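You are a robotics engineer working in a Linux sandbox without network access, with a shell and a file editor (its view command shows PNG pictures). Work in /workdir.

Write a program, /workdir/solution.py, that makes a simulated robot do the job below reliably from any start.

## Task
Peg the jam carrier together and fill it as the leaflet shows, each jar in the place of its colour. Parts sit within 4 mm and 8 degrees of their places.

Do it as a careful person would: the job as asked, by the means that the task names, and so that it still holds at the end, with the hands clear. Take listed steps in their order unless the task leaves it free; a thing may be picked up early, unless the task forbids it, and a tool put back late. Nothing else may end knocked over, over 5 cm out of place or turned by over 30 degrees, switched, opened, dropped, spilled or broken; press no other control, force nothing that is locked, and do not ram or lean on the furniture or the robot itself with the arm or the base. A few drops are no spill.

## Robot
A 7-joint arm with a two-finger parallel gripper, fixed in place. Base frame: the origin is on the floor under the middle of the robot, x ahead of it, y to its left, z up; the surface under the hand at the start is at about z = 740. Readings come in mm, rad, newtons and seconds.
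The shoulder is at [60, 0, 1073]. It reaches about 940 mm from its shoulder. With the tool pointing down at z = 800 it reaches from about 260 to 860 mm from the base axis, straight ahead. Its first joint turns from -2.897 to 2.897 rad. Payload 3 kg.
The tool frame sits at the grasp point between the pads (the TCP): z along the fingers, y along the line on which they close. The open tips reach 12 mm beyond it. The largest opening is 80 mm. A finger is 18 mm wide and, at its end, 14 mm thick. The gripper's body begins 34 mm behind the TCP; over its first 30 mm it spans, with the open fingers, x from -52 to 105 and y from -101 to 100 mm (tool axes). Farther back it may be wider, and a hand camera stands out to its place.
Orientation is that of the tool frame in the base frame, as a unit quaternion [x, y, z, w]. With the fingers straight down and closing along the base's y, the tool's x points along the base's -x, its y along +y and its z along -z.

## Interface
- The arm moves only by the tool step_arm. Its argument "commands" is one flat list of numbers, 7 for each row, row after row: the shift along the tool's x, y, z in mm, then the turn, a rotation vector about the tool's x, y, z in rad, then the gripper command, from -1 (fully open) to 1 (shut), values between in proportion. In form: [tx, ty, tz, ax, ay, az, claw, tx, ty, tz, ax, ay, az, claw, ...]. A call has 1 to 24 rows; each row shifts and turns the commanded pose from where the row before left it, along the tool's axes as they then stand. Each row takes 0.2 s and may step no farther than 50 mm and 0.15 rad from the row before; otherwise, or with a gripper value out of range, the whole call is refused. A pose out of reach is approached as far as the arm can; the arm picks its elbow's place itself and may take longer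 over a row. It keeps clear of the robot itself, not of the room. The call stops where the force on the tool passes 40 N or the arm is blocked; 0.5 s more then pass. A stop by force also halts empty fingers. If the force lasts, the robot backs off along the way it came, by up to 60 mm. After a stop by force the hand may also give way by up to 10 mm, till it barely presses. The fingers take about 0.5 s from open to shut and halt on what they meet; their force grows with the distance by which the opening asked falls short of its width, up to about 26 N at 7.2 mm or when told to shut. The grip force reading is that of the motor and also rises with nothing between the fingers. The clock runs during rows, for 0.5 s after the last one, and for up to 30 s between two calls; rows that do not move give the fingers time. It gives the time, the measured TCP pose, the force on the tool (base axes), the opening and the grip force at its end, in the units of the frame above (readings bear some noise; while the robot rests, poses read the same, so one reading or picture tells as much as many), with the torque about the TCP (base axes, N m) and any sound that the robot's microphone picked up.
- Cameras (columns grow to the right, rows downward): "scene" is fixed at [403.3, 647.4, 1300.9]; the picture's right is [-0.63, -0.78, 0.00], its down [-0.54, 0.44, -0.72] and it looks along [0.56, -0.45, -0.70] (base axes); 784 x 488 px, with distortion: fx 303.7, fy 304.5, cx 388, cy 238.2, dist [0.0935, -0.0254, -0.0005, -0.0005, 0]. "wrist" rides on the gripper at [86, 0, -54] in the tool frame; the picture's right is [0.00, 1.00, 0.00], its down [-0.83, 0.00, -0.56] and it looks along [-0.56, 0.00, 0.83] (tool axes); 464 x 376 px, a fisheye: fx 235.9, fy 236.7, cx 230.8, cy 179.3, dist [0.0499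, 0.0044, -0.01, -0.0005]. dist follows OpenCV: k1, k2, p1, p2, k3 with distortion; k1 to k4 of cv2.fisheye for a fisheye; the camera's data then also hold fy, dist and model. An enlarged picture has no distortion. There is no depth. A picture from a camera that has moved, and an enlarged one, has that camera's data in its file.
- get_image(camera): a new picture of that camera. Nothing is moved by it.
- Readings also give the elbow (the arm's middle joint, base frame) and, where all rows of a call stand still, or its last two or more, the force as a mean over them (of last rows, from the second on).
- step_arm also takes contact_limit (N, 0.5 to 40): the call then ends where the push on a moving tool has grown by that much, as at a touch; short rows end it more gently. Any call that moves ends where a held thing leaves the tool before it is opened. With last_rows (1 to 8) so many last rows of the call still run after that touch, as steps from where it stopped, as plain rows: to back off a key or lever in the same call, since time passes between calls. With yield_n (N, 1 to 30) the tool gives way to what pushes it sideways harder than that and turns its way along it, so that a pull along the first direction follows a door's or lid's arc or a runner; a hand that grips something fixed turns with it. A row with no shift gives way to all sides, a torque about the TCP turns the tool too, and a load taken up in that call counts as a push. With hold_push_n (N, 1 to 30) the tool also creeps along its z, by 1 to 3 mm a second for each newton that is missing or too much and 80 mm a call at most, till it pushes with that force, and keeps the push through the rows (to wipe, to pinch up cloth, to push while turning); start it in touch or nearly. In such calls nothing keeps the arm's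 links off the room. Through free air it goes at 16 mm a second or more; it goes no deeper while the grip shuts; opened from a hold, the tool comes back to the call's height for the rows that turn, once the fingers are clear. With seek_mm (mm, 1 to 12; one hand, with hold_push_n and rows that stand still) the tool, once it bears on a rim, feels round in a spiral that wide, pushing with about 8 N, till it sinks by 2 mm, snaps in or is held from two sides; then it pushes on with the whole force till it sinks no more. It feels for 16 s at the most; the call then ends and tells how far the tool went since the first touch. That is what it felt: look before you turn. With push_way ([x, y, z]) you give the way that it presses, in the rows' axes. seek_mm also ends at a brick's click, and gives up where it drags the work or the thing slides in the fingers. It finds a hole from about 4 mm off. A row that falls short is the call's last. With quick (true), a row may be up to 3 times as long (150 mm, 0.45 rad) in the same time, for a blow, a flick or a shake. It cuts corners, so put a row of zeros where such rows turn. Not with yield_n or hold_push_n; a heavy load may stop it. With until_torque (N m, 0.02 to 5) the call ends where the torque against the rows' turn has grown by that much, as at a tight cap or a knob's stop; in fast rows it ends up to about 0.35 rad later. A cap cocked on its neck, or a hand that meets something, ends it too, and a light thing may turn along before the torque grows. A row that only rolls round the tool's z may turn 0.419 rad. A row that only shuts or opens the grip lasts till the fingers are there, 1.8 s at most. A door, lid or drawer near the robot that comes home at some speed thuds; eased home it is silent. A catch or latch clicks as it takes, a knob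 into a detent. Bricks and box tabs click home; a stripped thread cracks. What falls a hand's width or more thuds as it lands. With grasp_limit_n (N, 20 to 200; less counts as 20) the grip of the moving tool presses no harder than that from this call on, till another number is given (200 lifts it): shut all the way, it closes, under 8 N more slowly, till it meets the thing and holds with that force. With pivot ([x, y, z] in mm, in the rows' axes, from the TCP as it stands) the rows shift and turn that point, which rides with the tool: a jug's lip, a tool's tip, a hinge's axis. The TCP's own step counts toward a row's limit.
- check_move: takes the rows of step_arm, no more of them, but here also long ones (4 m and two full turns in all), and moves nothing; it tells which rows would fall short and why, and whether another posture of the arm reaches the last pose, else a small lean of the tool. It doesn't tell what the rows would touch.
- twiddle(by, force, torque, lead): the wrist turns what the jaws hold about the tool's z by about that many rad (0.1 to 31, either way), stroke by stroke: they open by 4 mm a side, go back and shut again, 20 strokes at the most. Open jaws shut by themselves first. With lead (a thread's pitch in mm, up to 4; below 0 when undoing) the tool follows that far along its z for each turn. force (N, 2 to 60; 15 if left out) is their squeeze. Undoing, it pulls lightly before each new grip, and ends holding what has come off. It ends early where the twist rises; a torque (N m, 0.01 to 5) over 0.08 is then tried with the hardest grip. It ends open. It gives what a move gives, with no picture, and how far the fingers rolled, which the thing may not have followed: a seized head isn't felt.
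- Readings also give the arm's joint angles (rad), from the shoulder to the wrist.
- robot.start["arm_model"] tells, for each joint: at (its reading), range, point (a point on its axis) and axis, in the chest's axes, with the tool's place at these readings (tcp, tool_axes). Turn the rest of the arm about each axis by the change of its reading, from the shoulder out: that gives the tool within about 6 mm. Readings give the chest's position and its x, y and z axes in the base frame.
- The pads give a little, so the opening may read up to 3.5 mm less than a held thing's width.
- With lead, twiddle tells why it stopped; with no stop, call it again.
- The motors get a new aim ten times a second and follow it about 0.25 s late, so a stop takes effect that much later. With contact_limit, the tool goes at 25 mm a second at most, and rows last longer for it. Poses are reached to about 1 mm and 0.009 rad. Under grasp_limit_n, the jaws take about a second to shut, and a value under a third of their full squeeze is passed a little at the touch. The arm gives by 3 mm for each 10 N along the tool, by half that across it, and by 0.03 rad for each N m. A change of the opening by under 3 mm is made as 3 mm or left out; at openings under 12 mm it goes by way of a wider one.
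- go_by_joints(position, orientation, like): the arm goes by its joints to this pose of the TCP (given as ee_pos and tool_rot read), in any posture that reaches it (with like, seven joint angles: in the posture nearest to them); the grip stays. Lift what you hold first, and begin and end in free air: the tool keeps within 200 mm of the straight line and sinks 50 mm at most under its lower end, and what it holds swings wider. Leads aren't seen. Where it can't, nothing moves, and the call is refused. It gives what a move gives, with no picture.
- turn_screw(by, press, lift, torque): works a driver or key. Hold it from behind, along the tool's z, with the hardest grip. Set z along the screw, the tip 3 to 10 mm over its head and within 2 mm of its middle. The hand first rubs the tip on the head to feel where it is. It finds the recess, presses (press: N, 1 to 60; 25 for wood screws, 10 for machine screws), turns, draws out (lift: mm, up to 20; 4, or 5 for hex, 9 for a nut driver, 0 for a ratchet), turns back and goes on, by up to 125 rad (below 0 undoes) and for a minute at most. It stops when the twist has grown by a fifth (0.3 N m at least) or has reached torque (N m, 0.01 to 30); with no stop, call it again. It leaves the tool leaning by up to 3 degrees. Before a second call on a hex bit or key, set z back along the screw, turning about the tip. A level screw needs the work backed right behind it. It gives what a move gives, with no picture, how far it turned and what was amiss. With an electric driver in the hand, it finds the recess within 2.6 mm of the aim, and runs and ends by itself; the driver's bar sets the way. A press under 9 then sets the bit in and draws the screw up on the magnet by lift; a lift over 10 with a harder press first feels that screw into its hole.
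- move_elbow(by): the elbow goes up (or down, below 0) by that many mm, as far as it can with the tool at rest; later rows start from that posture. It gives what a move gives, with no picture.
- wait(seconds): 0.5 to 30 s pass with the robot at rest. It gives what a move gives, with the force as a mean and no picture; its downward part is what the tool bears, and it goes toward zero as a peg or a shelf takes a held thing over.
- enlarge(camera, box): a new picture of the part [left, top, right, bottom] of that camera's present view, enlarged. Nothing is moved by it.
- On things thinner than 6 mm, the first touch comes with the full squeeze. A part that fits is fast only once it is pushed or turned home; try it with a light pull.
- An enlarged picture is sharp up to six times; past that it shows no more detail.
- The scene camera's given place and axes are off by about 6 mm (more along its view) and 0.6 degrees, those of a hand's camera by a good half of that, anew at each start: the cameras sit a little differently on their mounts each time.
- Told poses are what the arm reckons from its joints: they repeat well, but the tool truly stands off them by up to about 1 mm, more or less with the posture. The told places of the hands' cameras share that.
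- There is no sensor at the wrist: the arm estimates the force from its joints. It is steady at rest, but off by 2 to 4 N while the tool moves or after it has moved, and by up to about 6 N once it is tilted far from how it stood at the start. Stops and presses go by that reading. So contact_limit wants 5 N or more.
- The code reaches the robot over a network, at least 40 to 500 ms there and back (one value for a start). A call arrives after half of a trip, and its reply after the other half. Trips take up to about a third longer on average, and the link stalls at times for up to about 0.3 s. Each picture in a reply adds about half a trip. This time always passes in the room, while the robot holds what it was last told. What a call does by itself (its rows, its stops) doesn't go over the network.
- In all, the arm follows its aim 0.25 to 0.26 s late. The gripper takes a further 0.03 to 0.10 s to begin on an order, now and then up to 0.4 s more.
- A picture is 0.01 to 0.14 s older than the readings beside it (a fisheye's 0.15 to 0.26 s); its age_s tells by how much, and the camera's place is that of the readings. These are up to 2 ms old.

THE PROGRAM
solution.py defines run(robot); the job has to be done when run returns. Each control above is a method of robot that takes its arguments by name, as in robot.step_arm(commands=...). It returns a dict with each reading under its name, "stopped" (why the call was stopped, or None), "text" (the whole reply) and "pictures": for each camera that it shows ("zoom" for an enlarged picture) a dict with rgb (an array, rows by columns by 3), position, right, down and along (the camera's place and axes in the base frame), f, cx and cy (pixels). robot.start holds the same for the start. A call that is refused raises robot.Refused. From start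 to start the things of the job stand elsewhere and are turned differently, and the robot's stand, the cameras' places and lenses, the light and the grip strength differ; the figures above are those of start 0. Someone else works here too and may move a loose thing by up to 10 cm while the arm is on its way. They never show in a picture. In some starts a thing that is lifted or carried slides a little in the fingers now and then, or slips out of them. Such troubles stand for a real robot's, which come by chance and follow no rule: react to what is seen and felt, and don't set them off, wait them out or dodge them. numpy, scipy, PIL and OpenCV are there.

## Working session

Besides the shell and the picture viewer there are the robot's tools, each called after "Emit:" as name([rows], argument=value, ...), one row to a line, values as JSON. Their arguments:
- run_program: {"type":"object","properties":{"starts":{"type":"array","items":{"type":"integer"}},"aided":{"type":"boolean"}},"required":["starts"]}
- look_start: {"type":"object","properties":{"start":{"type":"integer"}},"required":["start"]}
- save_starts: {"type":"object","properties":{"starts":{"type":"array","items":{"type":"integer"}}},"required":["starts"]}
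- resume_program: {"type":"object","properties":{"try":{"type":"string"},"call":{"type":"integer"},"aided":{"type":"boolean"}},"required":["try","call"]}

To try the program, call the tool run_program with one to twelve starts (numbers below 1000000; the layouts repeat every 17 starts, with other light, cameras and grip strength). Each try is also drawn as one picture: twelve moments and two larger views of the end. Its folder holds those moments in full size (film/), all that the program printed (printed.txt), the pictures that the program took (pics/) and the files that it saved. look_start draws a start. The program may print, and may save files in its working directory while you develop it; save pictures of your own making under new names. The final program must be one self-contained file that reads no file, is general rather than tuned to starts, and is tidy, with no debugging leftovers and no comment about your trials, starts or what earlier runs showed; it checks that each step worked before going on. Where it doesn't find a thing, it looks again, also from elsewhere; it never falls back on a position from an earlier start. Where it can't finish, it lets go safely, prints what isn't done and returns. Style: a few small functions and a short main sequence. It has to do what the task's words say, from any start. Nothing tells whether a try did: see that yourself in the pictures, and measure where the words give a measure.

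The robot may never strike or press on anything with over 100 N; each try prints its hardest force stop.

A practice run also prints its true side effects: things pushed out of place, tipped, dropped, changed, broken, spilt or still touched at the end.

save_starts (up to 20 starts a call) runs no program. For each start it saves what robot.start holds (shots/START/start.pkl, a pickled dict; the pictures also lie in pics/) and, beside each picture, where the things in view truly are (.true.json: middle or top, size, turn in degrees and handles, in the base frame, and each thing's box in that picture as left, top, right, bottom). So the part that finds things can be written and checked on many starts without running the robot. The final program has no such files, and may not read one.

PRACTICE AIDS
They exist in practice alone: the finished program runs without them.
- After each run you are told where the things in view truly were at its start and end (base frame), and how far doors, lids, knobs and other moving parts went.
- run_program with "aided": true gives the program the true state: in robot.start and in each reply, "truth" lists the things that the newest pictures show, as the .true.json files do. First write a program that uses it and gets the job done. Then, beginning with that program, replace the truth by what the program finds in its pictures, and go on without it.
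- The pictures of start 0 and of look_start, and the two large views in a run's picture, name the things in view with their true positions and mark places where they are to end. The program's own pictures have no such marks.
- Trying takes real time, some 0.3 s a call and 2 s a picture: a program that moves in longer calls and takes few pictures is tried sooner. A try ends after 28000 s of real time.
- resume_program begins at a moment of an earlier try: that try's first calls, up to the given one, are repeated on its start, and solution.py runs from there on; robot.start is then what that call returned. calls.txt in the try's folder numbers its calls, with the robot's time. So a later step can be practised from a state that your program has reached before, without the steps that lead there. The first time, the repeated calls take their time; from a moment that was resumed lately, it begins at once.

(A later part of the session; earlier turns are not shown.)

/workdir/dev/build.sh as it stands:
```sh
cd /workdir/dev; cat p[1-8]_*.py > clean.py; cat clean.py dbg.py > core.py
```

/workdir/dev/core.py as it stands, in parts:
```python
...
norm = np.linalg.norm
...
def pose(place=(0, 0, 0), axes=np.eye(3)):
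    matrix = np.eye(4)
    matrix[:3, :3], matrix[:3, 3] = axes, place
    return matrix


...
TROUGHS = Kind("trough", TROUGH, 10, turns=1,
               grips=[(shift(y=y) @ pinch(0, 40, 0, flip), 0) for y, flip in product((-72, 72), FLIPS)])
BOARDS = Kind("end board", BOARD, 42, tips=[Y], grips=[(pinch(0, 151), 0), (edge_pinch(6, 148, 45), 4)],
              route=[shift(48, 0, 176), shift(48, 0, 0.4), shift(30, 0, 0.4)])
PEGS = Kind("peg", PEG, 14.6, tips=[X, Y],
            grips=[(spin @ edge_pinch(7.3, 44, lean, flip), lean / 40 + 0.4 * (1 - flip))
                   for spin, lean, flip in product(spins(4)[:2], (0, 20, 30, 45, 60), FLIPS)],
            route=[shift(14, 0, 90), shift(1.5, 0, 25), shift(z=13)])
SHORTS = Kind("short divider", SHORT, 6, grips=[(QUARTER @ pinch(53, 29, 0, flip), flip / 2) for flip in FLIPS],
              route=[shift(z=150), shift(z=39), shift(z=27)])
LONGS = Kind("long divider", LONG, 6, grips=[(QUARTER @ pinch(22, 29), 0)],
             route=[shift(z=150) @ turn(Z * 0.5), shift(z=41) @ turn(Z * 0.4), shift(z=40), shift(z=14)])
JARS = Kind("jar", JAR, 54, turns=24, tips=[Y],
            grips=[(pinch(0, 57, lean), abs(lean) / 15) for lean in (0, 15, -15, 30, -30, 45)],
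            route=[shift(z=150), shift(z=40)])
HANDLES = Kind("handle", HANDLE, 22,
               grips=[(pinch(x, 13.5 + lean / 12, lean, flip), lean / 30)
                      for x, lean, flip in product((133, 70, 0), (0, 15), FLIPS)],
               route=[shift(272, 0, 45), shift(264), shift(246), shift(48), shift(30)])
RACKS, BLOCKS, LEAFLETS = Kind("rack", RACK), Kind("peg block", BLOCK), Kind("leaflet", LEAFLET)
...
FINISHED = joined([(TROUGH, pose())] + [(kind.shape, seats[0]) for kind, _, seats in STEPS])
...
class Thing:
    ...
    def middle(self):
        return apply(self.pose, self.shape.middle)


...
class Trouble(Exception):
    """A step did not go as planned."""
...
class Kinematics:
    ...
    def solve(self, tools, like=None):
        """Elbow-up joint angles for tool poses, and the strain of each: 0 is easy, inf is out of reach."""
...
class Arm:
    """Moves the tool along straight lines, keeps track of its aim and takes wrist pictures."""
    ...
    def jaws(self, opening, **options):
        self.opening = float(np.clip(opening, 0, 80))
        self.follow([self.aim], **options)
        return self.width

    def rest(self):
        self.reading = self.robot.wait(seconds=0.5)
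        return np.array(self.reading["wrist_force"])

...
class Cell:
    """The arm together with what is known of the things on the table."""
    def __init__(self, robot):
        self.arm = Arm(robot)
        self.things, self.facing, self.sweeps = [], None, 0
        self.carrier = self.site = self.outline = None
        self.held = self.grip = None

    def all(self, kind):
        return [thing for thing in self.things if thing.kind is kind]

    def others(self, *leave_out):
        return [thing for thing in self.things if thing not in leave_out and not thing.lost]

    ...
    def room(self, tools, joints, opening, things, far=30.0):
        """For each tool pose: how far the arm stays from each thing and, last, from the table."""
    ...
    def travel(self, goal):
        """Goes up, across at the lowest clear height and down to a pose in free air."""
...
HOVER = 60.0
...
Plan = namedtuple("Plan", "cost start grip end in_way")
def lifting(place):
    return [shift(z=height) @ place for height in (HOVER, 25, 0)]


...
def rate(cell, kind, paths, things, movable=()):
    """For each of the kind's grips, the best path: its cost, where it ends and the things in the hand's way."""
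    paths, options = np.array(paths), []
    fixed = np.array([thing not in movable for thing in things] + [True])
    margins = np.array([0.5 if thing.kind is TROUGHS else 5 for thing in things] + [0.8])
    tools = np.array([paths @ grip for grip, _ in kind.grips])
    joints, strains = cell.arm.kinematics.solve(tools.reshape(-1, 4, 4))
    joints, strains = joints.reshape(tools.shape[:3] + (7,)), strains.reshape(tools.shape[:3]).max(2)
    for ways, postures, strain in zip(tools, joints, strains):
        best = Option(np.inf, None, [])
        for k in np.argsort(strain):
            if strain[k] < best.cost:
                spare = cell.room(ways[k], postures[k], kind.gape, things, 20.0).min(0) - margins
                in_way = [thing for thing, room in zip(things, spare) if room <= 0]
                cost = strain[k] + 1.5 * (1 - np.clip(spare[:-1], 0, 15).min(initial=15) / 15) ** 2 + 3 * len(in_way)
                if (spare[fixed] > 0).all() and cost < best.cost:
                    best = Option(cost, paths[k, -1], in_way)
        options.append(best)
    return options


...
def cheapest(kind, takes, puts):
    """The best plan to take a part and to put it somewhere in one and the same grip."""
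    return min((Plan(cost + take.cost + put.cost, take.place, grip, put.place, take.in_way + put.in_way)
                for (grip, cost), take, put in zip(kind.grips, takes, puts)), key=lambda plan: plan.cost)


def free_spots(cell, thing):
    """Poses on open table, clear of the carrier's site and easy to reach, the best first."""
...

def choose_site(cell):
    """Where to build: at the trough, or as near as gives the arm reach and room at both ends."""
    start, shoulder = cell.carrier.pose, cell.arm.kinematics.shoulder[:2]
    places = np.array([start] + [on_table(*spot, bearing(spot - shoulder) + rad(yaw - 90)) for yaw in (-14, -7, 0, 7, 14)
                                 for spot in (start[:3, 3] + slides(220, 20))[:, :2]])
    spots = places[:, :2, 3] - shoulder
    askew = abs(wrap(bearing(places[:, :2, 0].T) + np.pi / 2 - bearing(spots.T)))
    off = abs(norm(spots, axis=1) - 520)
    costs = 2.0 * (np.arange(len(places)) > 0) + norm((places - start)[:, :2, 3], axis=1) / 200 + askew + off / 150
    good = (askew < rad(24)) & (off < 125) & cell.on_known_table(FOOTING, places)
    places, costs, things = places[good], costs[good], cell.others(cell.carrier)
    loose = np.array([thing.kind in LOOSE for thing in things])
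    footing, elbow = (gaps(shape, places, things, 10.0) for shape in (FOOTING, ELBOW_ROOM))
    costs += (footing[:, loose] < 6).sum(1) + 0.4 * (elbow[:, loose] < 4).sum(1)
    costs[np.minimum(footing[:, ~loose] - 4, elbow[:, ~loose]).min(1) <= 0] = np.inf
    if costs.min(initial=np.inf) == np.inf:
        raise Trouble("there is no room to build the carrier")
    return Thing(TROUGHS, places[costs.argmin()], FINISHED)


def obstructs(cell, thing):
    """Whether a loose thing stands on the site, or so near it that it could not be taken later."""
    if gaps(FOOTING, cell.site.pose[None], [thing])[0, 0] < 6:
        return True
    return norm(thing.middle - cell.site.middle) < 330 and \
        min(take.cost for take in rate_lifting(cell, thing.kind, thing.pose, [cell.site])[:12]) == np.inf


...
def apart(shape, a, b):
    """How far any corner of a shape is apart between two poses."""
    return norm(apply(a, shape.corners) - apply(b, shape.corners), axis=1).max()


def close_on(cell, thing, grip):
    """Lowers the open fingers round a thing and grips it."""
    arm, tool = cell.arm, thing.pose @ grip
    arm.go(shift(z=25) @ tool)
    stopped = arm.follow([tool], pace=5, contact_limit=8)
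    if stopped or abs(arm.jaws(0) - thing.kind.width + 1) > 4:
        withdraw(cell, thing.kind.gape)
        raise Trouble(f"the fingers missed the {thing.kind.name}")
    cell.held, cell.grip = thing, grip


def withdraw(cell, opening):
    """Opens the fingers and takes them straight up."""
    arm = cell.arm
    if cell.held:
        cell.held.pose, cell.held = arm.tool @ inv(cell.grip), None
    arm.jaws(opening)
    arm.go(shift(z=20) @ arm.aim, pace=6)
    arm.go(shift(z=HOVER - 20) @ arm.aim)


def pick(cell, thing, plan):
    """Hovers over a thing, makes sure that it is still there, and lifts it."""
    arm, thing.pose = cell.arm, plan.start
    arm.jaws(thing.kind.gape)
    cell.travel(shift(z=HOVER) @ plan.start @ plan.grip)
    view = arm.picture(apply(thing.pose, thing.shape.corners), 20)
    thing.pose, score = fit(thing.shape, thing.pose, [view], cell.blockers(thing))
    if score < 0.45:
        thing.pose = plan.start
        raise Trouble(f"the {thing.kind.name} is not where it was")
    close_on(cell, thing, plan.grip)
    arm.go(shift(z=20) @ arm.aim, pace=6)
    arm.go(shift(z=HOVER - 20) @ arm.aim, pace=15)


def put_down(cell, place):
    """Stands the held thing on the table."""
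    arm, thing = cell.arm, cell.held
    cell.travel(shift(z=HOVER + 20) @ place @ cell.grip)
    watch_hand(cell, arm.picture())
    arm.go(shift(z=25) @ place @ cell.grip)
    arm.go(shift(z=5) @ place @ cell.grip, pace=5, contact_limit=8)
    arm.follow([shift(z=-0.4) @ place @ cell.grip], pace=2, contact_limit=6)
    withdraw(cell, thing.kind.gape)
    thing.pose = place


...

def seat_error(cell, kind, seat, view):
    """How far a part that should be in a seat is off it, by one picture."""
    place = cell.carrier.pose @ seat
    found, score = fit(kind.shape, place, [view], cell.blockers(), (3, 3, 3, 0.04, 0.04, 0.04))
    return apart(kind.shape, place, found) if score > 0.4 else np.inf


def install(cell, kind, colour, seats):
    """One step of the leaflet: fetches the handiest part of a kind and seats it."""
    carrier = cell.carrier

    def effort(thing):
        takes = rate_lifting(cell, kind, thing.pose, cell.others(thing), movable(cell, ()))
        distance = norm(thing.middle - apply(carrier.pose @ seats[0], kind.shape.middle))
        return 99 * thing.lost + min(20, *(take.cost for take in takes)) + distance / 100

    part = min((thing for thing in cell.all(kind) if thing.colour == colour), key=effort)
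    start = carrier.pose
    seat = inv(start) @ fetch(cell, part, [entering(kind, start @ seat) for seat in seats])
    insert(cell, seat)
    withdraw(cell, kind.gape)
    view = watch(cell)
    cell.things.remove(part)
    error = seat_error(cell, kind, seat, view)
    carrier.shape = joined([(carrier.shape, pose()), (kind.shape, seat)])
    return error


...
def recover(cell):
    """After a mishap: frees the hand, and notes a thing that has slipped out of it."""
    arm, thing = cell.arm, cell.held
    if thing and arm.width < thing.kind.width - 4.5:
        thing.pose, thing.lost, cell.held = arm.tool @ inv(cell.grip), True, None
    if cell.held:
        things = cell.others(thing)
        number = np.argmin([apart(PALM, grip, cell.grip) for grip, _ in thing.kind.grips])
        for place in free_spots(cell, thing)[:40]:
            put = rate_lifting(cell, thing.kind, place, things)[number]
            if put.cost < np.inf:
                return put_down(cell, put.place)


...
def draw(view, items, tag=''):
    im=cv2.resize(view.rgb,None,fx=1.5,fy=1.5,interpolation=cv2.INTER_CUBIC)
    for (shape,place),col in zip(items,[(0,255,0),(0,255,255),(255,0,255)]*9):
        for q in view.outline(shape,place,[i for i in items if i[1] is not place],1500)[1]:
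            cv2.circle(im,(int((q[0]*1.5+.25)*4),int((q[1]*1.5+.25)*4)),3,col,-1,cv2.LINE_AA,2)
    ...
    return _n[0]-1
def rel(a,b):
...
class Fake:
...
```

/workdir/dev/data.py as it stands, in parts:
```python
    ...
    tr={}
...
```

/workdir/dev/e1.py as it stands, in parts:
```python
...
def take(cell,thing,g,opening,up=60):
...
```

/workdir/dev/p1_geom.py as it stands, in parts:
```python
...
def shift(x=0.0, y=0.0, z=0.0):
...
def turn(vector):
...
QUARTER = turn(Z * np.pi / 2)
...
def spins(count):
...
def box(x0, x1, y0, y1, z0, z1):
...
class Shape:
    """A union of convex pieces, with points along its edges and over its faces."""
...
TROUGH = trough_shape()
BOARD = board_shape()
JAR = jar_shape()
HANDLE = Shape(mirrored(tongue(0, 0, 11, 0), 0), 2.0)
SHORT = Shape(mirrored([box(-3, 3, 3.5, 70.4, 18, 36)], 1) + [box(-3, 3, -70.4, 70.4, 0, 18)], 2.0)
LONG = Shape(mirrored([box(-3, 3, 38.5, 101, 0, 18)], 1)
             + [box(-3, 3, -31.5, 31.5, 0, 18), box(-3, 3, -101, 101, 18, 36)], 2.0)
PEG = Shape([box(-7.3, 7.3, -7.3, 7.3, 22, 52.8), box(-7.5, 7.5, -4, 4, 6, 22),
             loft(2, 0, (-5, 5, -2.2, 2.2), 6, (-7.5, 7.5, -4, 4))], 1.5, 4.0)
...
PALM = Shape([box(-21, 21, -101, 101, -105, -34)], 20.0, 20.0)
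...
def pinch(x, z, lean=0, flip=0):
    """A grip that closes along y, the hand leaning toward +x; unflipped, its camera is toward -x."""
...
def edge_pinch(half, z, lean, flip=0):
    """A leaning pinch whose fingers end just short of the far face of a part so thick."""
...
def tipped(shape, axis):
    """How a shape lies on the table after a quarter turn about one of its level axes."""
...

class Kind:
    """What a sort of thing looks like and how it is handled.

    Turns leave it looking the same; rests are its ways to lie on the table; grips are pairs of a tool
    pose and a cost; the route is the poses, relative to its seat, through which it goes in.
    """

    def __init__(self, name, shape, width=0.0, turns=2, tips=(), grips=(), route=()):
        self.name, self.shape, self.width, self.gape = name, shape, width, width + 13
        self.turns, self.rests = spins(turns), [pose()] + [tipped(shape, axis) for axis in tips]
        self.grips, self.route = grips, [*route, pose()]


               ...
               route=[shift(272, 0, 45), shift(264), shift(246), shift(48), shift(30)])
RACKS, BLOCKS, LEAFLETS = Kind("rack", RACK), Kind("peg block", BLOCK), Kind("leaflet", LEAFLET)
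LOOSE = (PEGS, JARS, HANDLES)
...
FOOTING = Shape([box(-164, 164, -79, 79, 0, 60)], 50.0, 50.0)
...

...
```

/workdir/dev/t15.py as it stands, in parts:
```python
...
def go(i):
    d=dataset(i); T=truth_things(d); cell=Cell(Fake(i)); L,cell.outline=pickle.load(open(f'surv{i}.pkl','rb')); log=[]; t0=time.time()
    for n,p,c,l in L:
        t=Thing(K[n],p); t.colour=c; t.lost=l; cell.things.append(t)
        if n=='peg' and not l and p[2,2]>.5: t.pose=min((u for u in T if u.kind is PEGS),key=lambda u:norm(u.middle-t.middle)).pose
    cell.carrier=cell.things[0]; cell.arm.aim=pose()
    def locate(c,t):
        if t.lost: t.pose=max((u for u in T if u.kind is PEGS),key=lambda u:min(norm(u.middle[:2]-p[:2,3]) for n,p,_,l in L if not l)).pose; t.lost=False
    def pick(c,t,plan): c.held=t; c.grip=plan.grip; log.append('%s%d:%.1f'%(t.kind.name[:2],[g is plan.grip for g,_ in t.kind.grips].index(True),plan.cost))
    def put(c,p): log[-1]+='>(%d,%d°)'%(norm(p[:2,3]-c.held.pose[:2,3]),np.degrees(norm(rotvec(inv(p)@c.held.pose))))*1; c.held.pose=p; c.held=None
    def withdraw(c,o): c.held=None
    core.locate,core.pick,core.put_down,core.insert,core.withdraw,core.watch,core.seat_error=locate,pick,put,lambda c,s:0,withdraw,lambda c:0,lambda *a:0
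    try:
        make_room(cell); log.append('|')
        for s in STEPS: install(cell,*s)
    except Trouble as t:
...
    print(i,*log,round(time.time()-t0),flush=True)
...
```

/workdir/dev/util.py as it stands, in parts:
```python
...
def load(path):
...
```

```bash
cd /workdir/dev
python - <<'E'
s=open('t15.py').read()
s=s.replace("    except Trouble as t: log.append('FAIL '+str(t))","""    except Trouble as t:
        log.append('FAIL '+str(t)); pickle.dump(([(t.kind.name,t.pose,t.colour,t.lost,t.shape) for t in cell.things],cell.outline,cell.site.pose if cell.site else None),open(f'/tmp/fail{i}.pkl','wb'))""")
open('t15.py','w').write(s)
E
cat > t16.py <<'E'
from data import *
K={k.name:k for k in (TROUGHS,BOARDS,JARS,HANDLES,RACKS,BLOCKS,LEAFLETS,SHORTS,LONGS,PEGS)}
i=int(sys.argv[1]); L,o,site=pickle.load(open(f'/tmp/fail{i}.pkl','rb')); cell=Cell(Fake(i)); cell.outline=o; cell.site=Thing(TROUGHS,site,FINISHED)
cell.things=[Thing(K[n],p,s) for n,p,c,l,s in L]; cell.carrier=cell.things[0]
t=cell.all(K[sys.argv[2]])[0]; things=cell.others(t); print(i,'in site frame',rel(site,t.pose),'r',norm(t.middle[:2]),'spots',len(free_spots(cell,t)))
for k,(g,c) in enumerate(t.kind.grips):
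    for sp in t.kind.turns:
        tools=np.array(lifting(t.pose@sp))@g; j,s=cell.arm.kinematics.solve(tools); r=cell.room(tools,j,t.kind.gape,things).min(0)
        if s.max()<9 or len(t.kind.grips)<3: print(' ',k,round(s.max(),1),[(n,round(float(x))) for n,x in zip([u.kind.name[:4] for u in things]+['table'],r) if x<5])
E
export OMP_NUM_THREADS=1 OPENBLAS_NUM_THREADS=1; (python t15.py 2 9 >/dev/null & python t15.py 5 11 > /dev/null; wait); python t16.py 2 'long divider'; python t16.py 11 'long divider'; python t16.py 5 handle | head -8;  python t16.py 9 peg
```

```text
2 in site frame [-202.7   -6.9    5.    -0.    -0.     1.8] r 597.7317426498406 spots 23
  0 0.0 [('trou', -12)]
  0 0.0 [('trou', -13)]
11 in site frame [-209.8   -7.8    5.    -0.    -0.    -9.9] r 545.7424230702602 spots 18
  0 0.0 [('trou', -10)]
  0 0.0 [('trou', -3)]
5 in site frame [   6.1 -123.    -0.     0.    -0.     0.5] r 472.81350049330297 spots 3
  0 0.0 [('table', 2)]
  0 0.0 [('trou', 4), ('table', 3)]
  1 0.0 [('jar', -6), ('table', 2)]
  1 0.0 [('trou', 4), ('table', 3)]
  2 0.0 [('jar', -6), ('table', 2)]
  2 0.1 [('table', 2)]
  3 0.0 [('jar', -12), ('table', 2)]
9 in site frame [-233.9  335.4   -0.     0.    -0.  -175.4] r 856.8033613379444 spots 343
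  12 0.0 [('leaf', -18)]
  13 0.0 [('leaf', -18)]
  14 0.0 [('leaf', -19)]
  15 0.0 [('leaf', -19)]
  16 0.1 [('trou', -2), ('leaf', -15)]
  17 0.1 [('trou', -2), ('leaf', -15), ('peg ', -2), ('table', -3)]
```

```bash
cd /workdir/dev; python - <<'E'
import re
s=open('p1_geom.py').read()
a=s.index("class Kind:"); b=s.index("RACKS, BLOCKS")
s=s[:a]+'''Grip = namedtuple("Grip", "pose width cost")
GAPE = 13.0


class Kind:
    """What a sort of thing looks like and how it is handled.

    Turns leave it looking the same; rests are its ways to lie on the table;
    the route is the poses, relative to its seat, through which it goes in.
    """

    def __init__(self, name, shape, turns=2, tips=(), grips=(), route=()):
        self.name, self.shape, self.grips, self.route = name, shape, grips, [*route, pose()]
        self.turns, self.rests = spins(turns), [pose()] + [tipped(shape, axis) for axis in tips]


FLIPS = (0, 1)
TROUGHS = Kind("trough", TROUGH, turns=1,
               grips=[Grip(shift(y=y) @ pinch(0, 40, 0, flip), 10, 0) for y, flip in product((-72, 72), FLIPS)])
BOARDS = Kind("end board", BOARD, tips=[Y], grips=[Grip(pinch(0, 151), 42, 0), Grip(edge_pinch(6, 148, 45), 42, 4)],
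              route=[shift(48, 0, 176), shift(48, 0, 0.4), shift(30, 0, 0.4)])
PEGS = Kind("peg", PEG, tips=[X, Y],
            grips=[Grip(spin @ edge_pinch(7.3, 44, lean, flip), 14.6, lean / 40 + 0.4 * (1 - flip))
                   for spin, lean, flip in product(spins(4)[:2], (0, 20, 30, 45, 60), FLIPS)]
            + [Grip(spin @ pinch(0, 42, lean), 20, 3) for spin, lean in product(spins(8)[1:4:2], (20, 35, 50))],
            route=[shift(14, 0, 90), shift(1.5, 0, 25), shift(z=13)])
SHORTS = Kind("short divider", SHORT, grips=[Grip(QUARTER @ pinch(53, 29, 0, flip), 6, flip / 2) for flip in FLIPS],
              route=[shift(z=150), shift(z=39), shift(z=27)])
LONGS = Kind("long divider", LONG, grips=[Grip(QUARTER @ pinch(22, 29), 6, 0)],
             route=[shift(z=150) @ turn(Z * 0.5), shift(z=41) @ turn(Z * 0.4), shift(z=40), shift(z=14)])
JARS = Kind("jar", JAR, turns=24, tips=[Y],
            grips=[Grip(pinch(0, 57, lean), 54, abs(lean) / 15) for lean in (0, 15, -15, 30, -30, 45)],
            route=[shift(z=150), shift(z=40)])
HANDLES = Kind("handle", HANDLE,
               grips=[Grip(pinch(x, 13.5 + min(lean, 30) / 11, lean, flip), 22, lean / 30) for x in (133, 70, 0)
                      for lean, flip in ((0, 0), (0, 1), (15, 0), (30, 0), (45, 0))],
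               route=[shift(272, 0, 45), shift(264), shift(246), shift(48), shift(30)])
'''+s[b:]
s=s.replace("ELBOW_ROOM = Shape([*FOOTING.pieces, box(-265, 265, -64, 64, 46, 90), box(-180, 180, -148, 148, 64, 200)], 50.0, 10.0)",
"ELBOW_ROOM = Shape([*FOOTING.pieces, box(-220, 220, -64, 64, 30, 90), box(-265, 265, -64, 64, 46, 90),\n                    box(-180, 180, -148, 148, 64, 200)], 50.0, 10.0)")
open('p1_geom.py','w').write(s)

s=open('p6_plan.py').read()
s=s.replace("paths @ grip for grip, _ in kind.grips","paths @ grip.pose for grip in kind.grips")
s=s.replace("for ways, postures, strain in zip(tools, joints, strains):","for grip, ways, postures, strain in zip(kind.grips, tools, joints, strains):")
s=s.replace("postures[k], kind.gape, things","postures[k], grip.width + GAPE, things")
s=s.replace("Plan(cost + take.cost","Plan(grip.cost + take.cost").replace("for (grip, cost), take, put in","for grip, take, put in")
s=s.replace("[cell.site])[:12])","[cell.site]))")
open('p6_plan.py','w').write(s)

s=open('p8_main.py').read()
s=s.replace("arm, tool = cell.arm, thing.pose @ grip\n","arm, tool = cell.arm, thing.pose @ grip.pose\n")
s=s.replace("""abs(arm.jaws(0) - thing.kind.width + 1) > 4:
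        withdraw(cell, thing.kind.gape)
        raise Trouble(f"the fingers missed the {thing.kind.name}")
    cell.held, cell.grip = thing, grip
""","""abs(arm.jaws(0) - grip.width + 1) > 4:
        withdraw(cell)
        raise Trouble(f"the fingers missed the {thing.kind.name}")
    cell.held, cell.grip = thing, grip.pose
""")
s=s.replace("def withdraw(cell, opening):","def withdraw(cell):").replace("    arm.jaws(opening)\n","    arm.jaws(cell.pinch.width + GAPE)\n")
s=s.replace("""    arm, thing.pose = cell.arm, plan.start
    arm.jaws(thing.kind.gape)
    cell.travel(shift(z=HOVER) @ plan.start @ plan.grip)""","""    arm, thing.pose, cell.pinch = cell.arm, plan.start, plan.grip
    arm.jaws(plan.grip.width + GAPE)
    cell.travel(shift(z=HOVER) @ plan.start @ plan.grip.pose)""")
s=s.replace("withdraw(cell, thing.kind.gape)","withdraw(cell)").replace("withdraw(cell, kind.gape)","withdraw(cell)")
s=s.replace("arm.width < thing.kind.width - 4.5","arm.width < min(thing.shape.bounds[1, 1], cell.pinch.width / 2)")
s=s.replace("""        number = np.argmin([apart(PALM, grip, cell.grip) for grip, _ in thing.kind.grips])
""","""        number = [grip is cell.pinch for grip in thing.kind.grips].index(True)
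""")
s=s.replace("min(thing.shape.bounds[1, 1], cell.pinch.width / 2)","cell.pinch.width / 2")
open('p8_main.py','w').write(s)
s=open('p4_cell.py').read()
s=s.replace("self.held = self.grip = None","self.held = self.pinch = self.grip = None")
open('p4_cell.py','w').write(s)
s=open('t15.py').read()
s=s.replace("c.grip=plan.grip;","c.grip=plan.grip.pose;").replace("for g,_ in t.kind.grips","for g in t.kind.grips").replace("def withdraw(c,o)","def withdraw(c)")
open('t15.py','w').write(s)
E
cat > hooks.py <<'E'

# ---- DEV ONLY: logging
G=globals(); T0=time.time(); CELL=[None]; NC=[0]; KINDS={k.name:k for k in (TROUGHS,BOARDS,JARS,HANDLES,RACKS,BLOCKS,LEAFLETS,SHORTS,LONGS,PEGS)}
LAST={}
def log(*a): print(*a,flush=True)
def f1(a): return '['+' '.join('%.1f'%x for x in a)+']'
def hook(name,before=None,after=None):
    f=G[name]
    def g(*a,**k):
        s=before(*a,**k) if before else None
        r=f(*a,**k)
        if after: after(s,r,*a,**k)
        return r
    G[name]=g
def _fit(s,r,shape,place,views,*a,**k): LAST['v']=views[0]; LAST['fit']=r[1]
hook('fit',None,_fit)
def _refit(s,r,*a,**k): LAST['s']=r[1]; LAST['p']=r[0]
hook('refit',None,_refit)
def _confirm(s,r,cell,thing,views,*a):
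    if len(views)==1: log('  look',thing.kind.name,thing.colour,f1(rel(s,LAST['p'])),'%.2f'%LAST['s'],'#%d'%draw(views[0],[(thing.shape,LAST['p'])],'look'))
hook('confirm',lambda c,t,*a:t.pose,_confirm)
hook('pick',lambda c,t,p:log('PICK',t.kind.name,t.colour,'grip',[g is p.grip for g in t.kind.grips].index(True),'cost %.1f'%p.cost,'at',f1(t.middle[:2]),'call',NC[0]))
def _close(cell,t,g):
    log('  hover %.2f'%LAST['fit'],'#%d'%draw(LAST['v'],[(t.shape,t.pose)],'hover'))
hook('close_on',_close,lambda s,r,c,*a:log('  width %.1f'%c.arm.width))
hook('put_down',lambda c,p:log(' PUT at',f1(p[:2,3])))
def _wh(s,r,cell,v): LAST['hand']='hand %s %.2f'%(f1(rel(cell.grip,cell.pinch.pose)),LAST['s'])
def _wh2(cell,v):
    try: _WH(cell,v)
    except Trouble: log('  hand %.2f'%LAST['s'],'#%d'%draw(v,[(cell.held.shape,LAST['p'])],'badhand')); raise
    _wh(0,0,cell,v)
    if sys._getframe(1).f_code.co_name!='watch': log('  ',LAST['hand'],'#%d'%draw(v,[(cell.held.shape,cell.held.pose)],'hand'))
_WH=watch_hand; watch_hand=_wh2
_W=watch
def watch(cell,*a):
    old=cell.carrier.pose; LAST['hand']=''
    try: v=_W(cell,*a)
    except Trouble: log('  carrier %.2f'%LAST['s'],'#%d'%draw(LAST['v'],[(cell.carrier.shape,old)],'bad')); raise
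    h=cell.held; r=cell.arm.reading
    log('  ',LAST['hand'],'car',f1(rel(old,cell.carrier.pose)[[0,1,5]]),'%.2f'%LAST['s'],'at',f1(rel(cell.carrier.pose@LAST['seat'],h.pose)) if h else '','F',f1(r['wrist_force']),'#%d'%draw(v,[(cell.carrier.shape,cell.carrier.pose)]+([(h.shape,h.pose)] if h else []),'watch'))
    return v
hook('insert',lambda c,seat,*a:LAST.update(seat=seat))
hook('seat_error',None,lambda s,r,*a:log('  seat error %.1f (%.2f)'%(r,LAST['fit'])))
hook('refind',lambda c,t:log('REFIND',t.kind.name),lambda s,r,c,t:log('  found',f1(rel(pose(),t.pose))))
hook('choose_site',None,lambda s,r,c:log('site',f1(rel(c.carrier.pose,r.pose))))
hook('survey',None,lambda s,r,c:log('survey',c.sweeps,[t.kind.name[:3]+t.colour[:1]+'?'*t.lost for t in c.things[7:]],'mount',f1(rel(pose(),c.arm.mount.pose))))
_F=Arm.follow
def _follow(self,*a,**k):
    r=_F(self,*a,**k)
    if r: log('  stop:',r[:90],f1(self.reading['wrist_force']),'call',NC[0])
    return r
Arm.follow=_follow
def save(cell,tag):
    a=cell.arm; cur={k:v for k,v in a.__dict__.items() if k not in('robot','kinematics','reading','lens')}; cur['mount']=a.mount.pose
    pickle.dump(dict(arm=cur,things=[(t.kind.name,t.pose,t.colour,t.lost) for t in cell.things],site=cell.site.pose if cell.site else None,
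        rest={k:v for k,v in cell.__dict__.items() if k in('facing','sweeps','outline')},seated=list(LAST.get('seated',[])),call=NC[0]),open(f'state{tag}.pkl','wb'))
def _persist(cell,step,*a):
    n=LAST['n']=LAST.get('n',-1)+1; save(cell,n); log('== STEP',n,a[0].name if a else step.__name__,'call',NC[0],'real %d'%(time.time()-T0),'clock %d'%cell.arm.reading['clock'])
def _persisted(s,r,cell,step,*a):
    if a and isinstance(a[0],Kind): LAST.setdefault('seated',[]).append((a[0].name,LAST['seat']))
hook('persist',_persist,_persisted)
class Counting:
    def __init__(s,r): s.r=r; s.start=r.start; s.Refused=r.Refused
    def __getattr__(s,n):
        f=getattr(s.r,n)
        def g(**k):
            NC[0]+=1; r=f(**k)
            if r.get('truth'): LAST['truth']=r['truth']
            return r
        return g
_RUN=run
def run(robot):
    try: _RUN(Counting(robot))
    except Exception: traceback.print_exc(file=sys.stdout)
    log('END real %d'%(time.time()-T0),'calls',NC[0])
E
cat > build.sh <<'E'
cd /workdir/dev; cat p[1-8]_*.py > clean.py; cat clean.py dbg.py > core.py; cat core.py hooks.py $1 > ../solution.py
E
sh build.sh; export OMP_NUM_THREADS=1 OPENBLAS_NUM_THREADS=1; (python t15.py 2 9 >/tmp/o1 2>&1 & python t15.py 5 11 > /tmp/o2 2>&1; wait); cat /tmp/o1 /tmp/o2
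```

```text
2 ja0:0.0>(151,90°) tr2:0.0>(72,95°) | en0:0.0 en0:0.0 pe3:1.8 pe11:5.3>(365,88°) ja0:0.0>(305,139°) pe3:1.9 pe2:2.1 pe2:2.1 sh0:2.0 sh0:2.0 lo0:2.5 ja0:1.1 ja0:1.5 ja0:1.0 ja0:1.4 ja2:1.5 ja0:0.2 ha0:0.3 pe5:2.0 FAIL I find no way to shift the peg 77
9 | en0:0.0 en0:0.0 pe2:2.1 pe2:3.6 pe1:3.6>(554,164°) pe2:2.1 pe3:1.3>(764,65°) pe4:2.5 sh0:2.0 sh0:2.0 lo0:2.5 ja0:1.0 ja0:1.4 ja0:1.0 ja0:1.4 ja0:0.2 ja0:0.2 ha1:0.3 pe1:1.1 pe22:4.3>(725,171°) pe1:1.2 58
5 tr1:0.1>(28,0°) | en0:0.0 en0:0.0 pe3:2.7 pe0:0.7>(68,125°) pe2:2.3 pe2:3.3 pe2:2.2 sh0:2.1 sh0:2.0 lo0:2.5 ja0:1.0 ja0:1.4 ja1:1.5 ja5:4.6 ja0:0.2 ja0:0.2 ha1:1.1 pe1:1.1 pe1:1.1 45
11 tr3:0.0>(40,24°) | en0:0.0 en0:0.0 pe11:2.0>(239,83°) pe3:1.9 pe1:5.5>(283,156°) ja0:0.0>(55,15°) pe3:1.9 pe1:2.3>(301,102°) pe2:2.2 pe2:2.4 sh0:2.0 sh0:2.0 lo0:2.5 ja0:1.2 ja0:1.4 ja0:1.0 ja0:1.4 ja0:0.2 ja1:1.5 ha0:0.4 pe6:2.8 pe0:1.5 80
```

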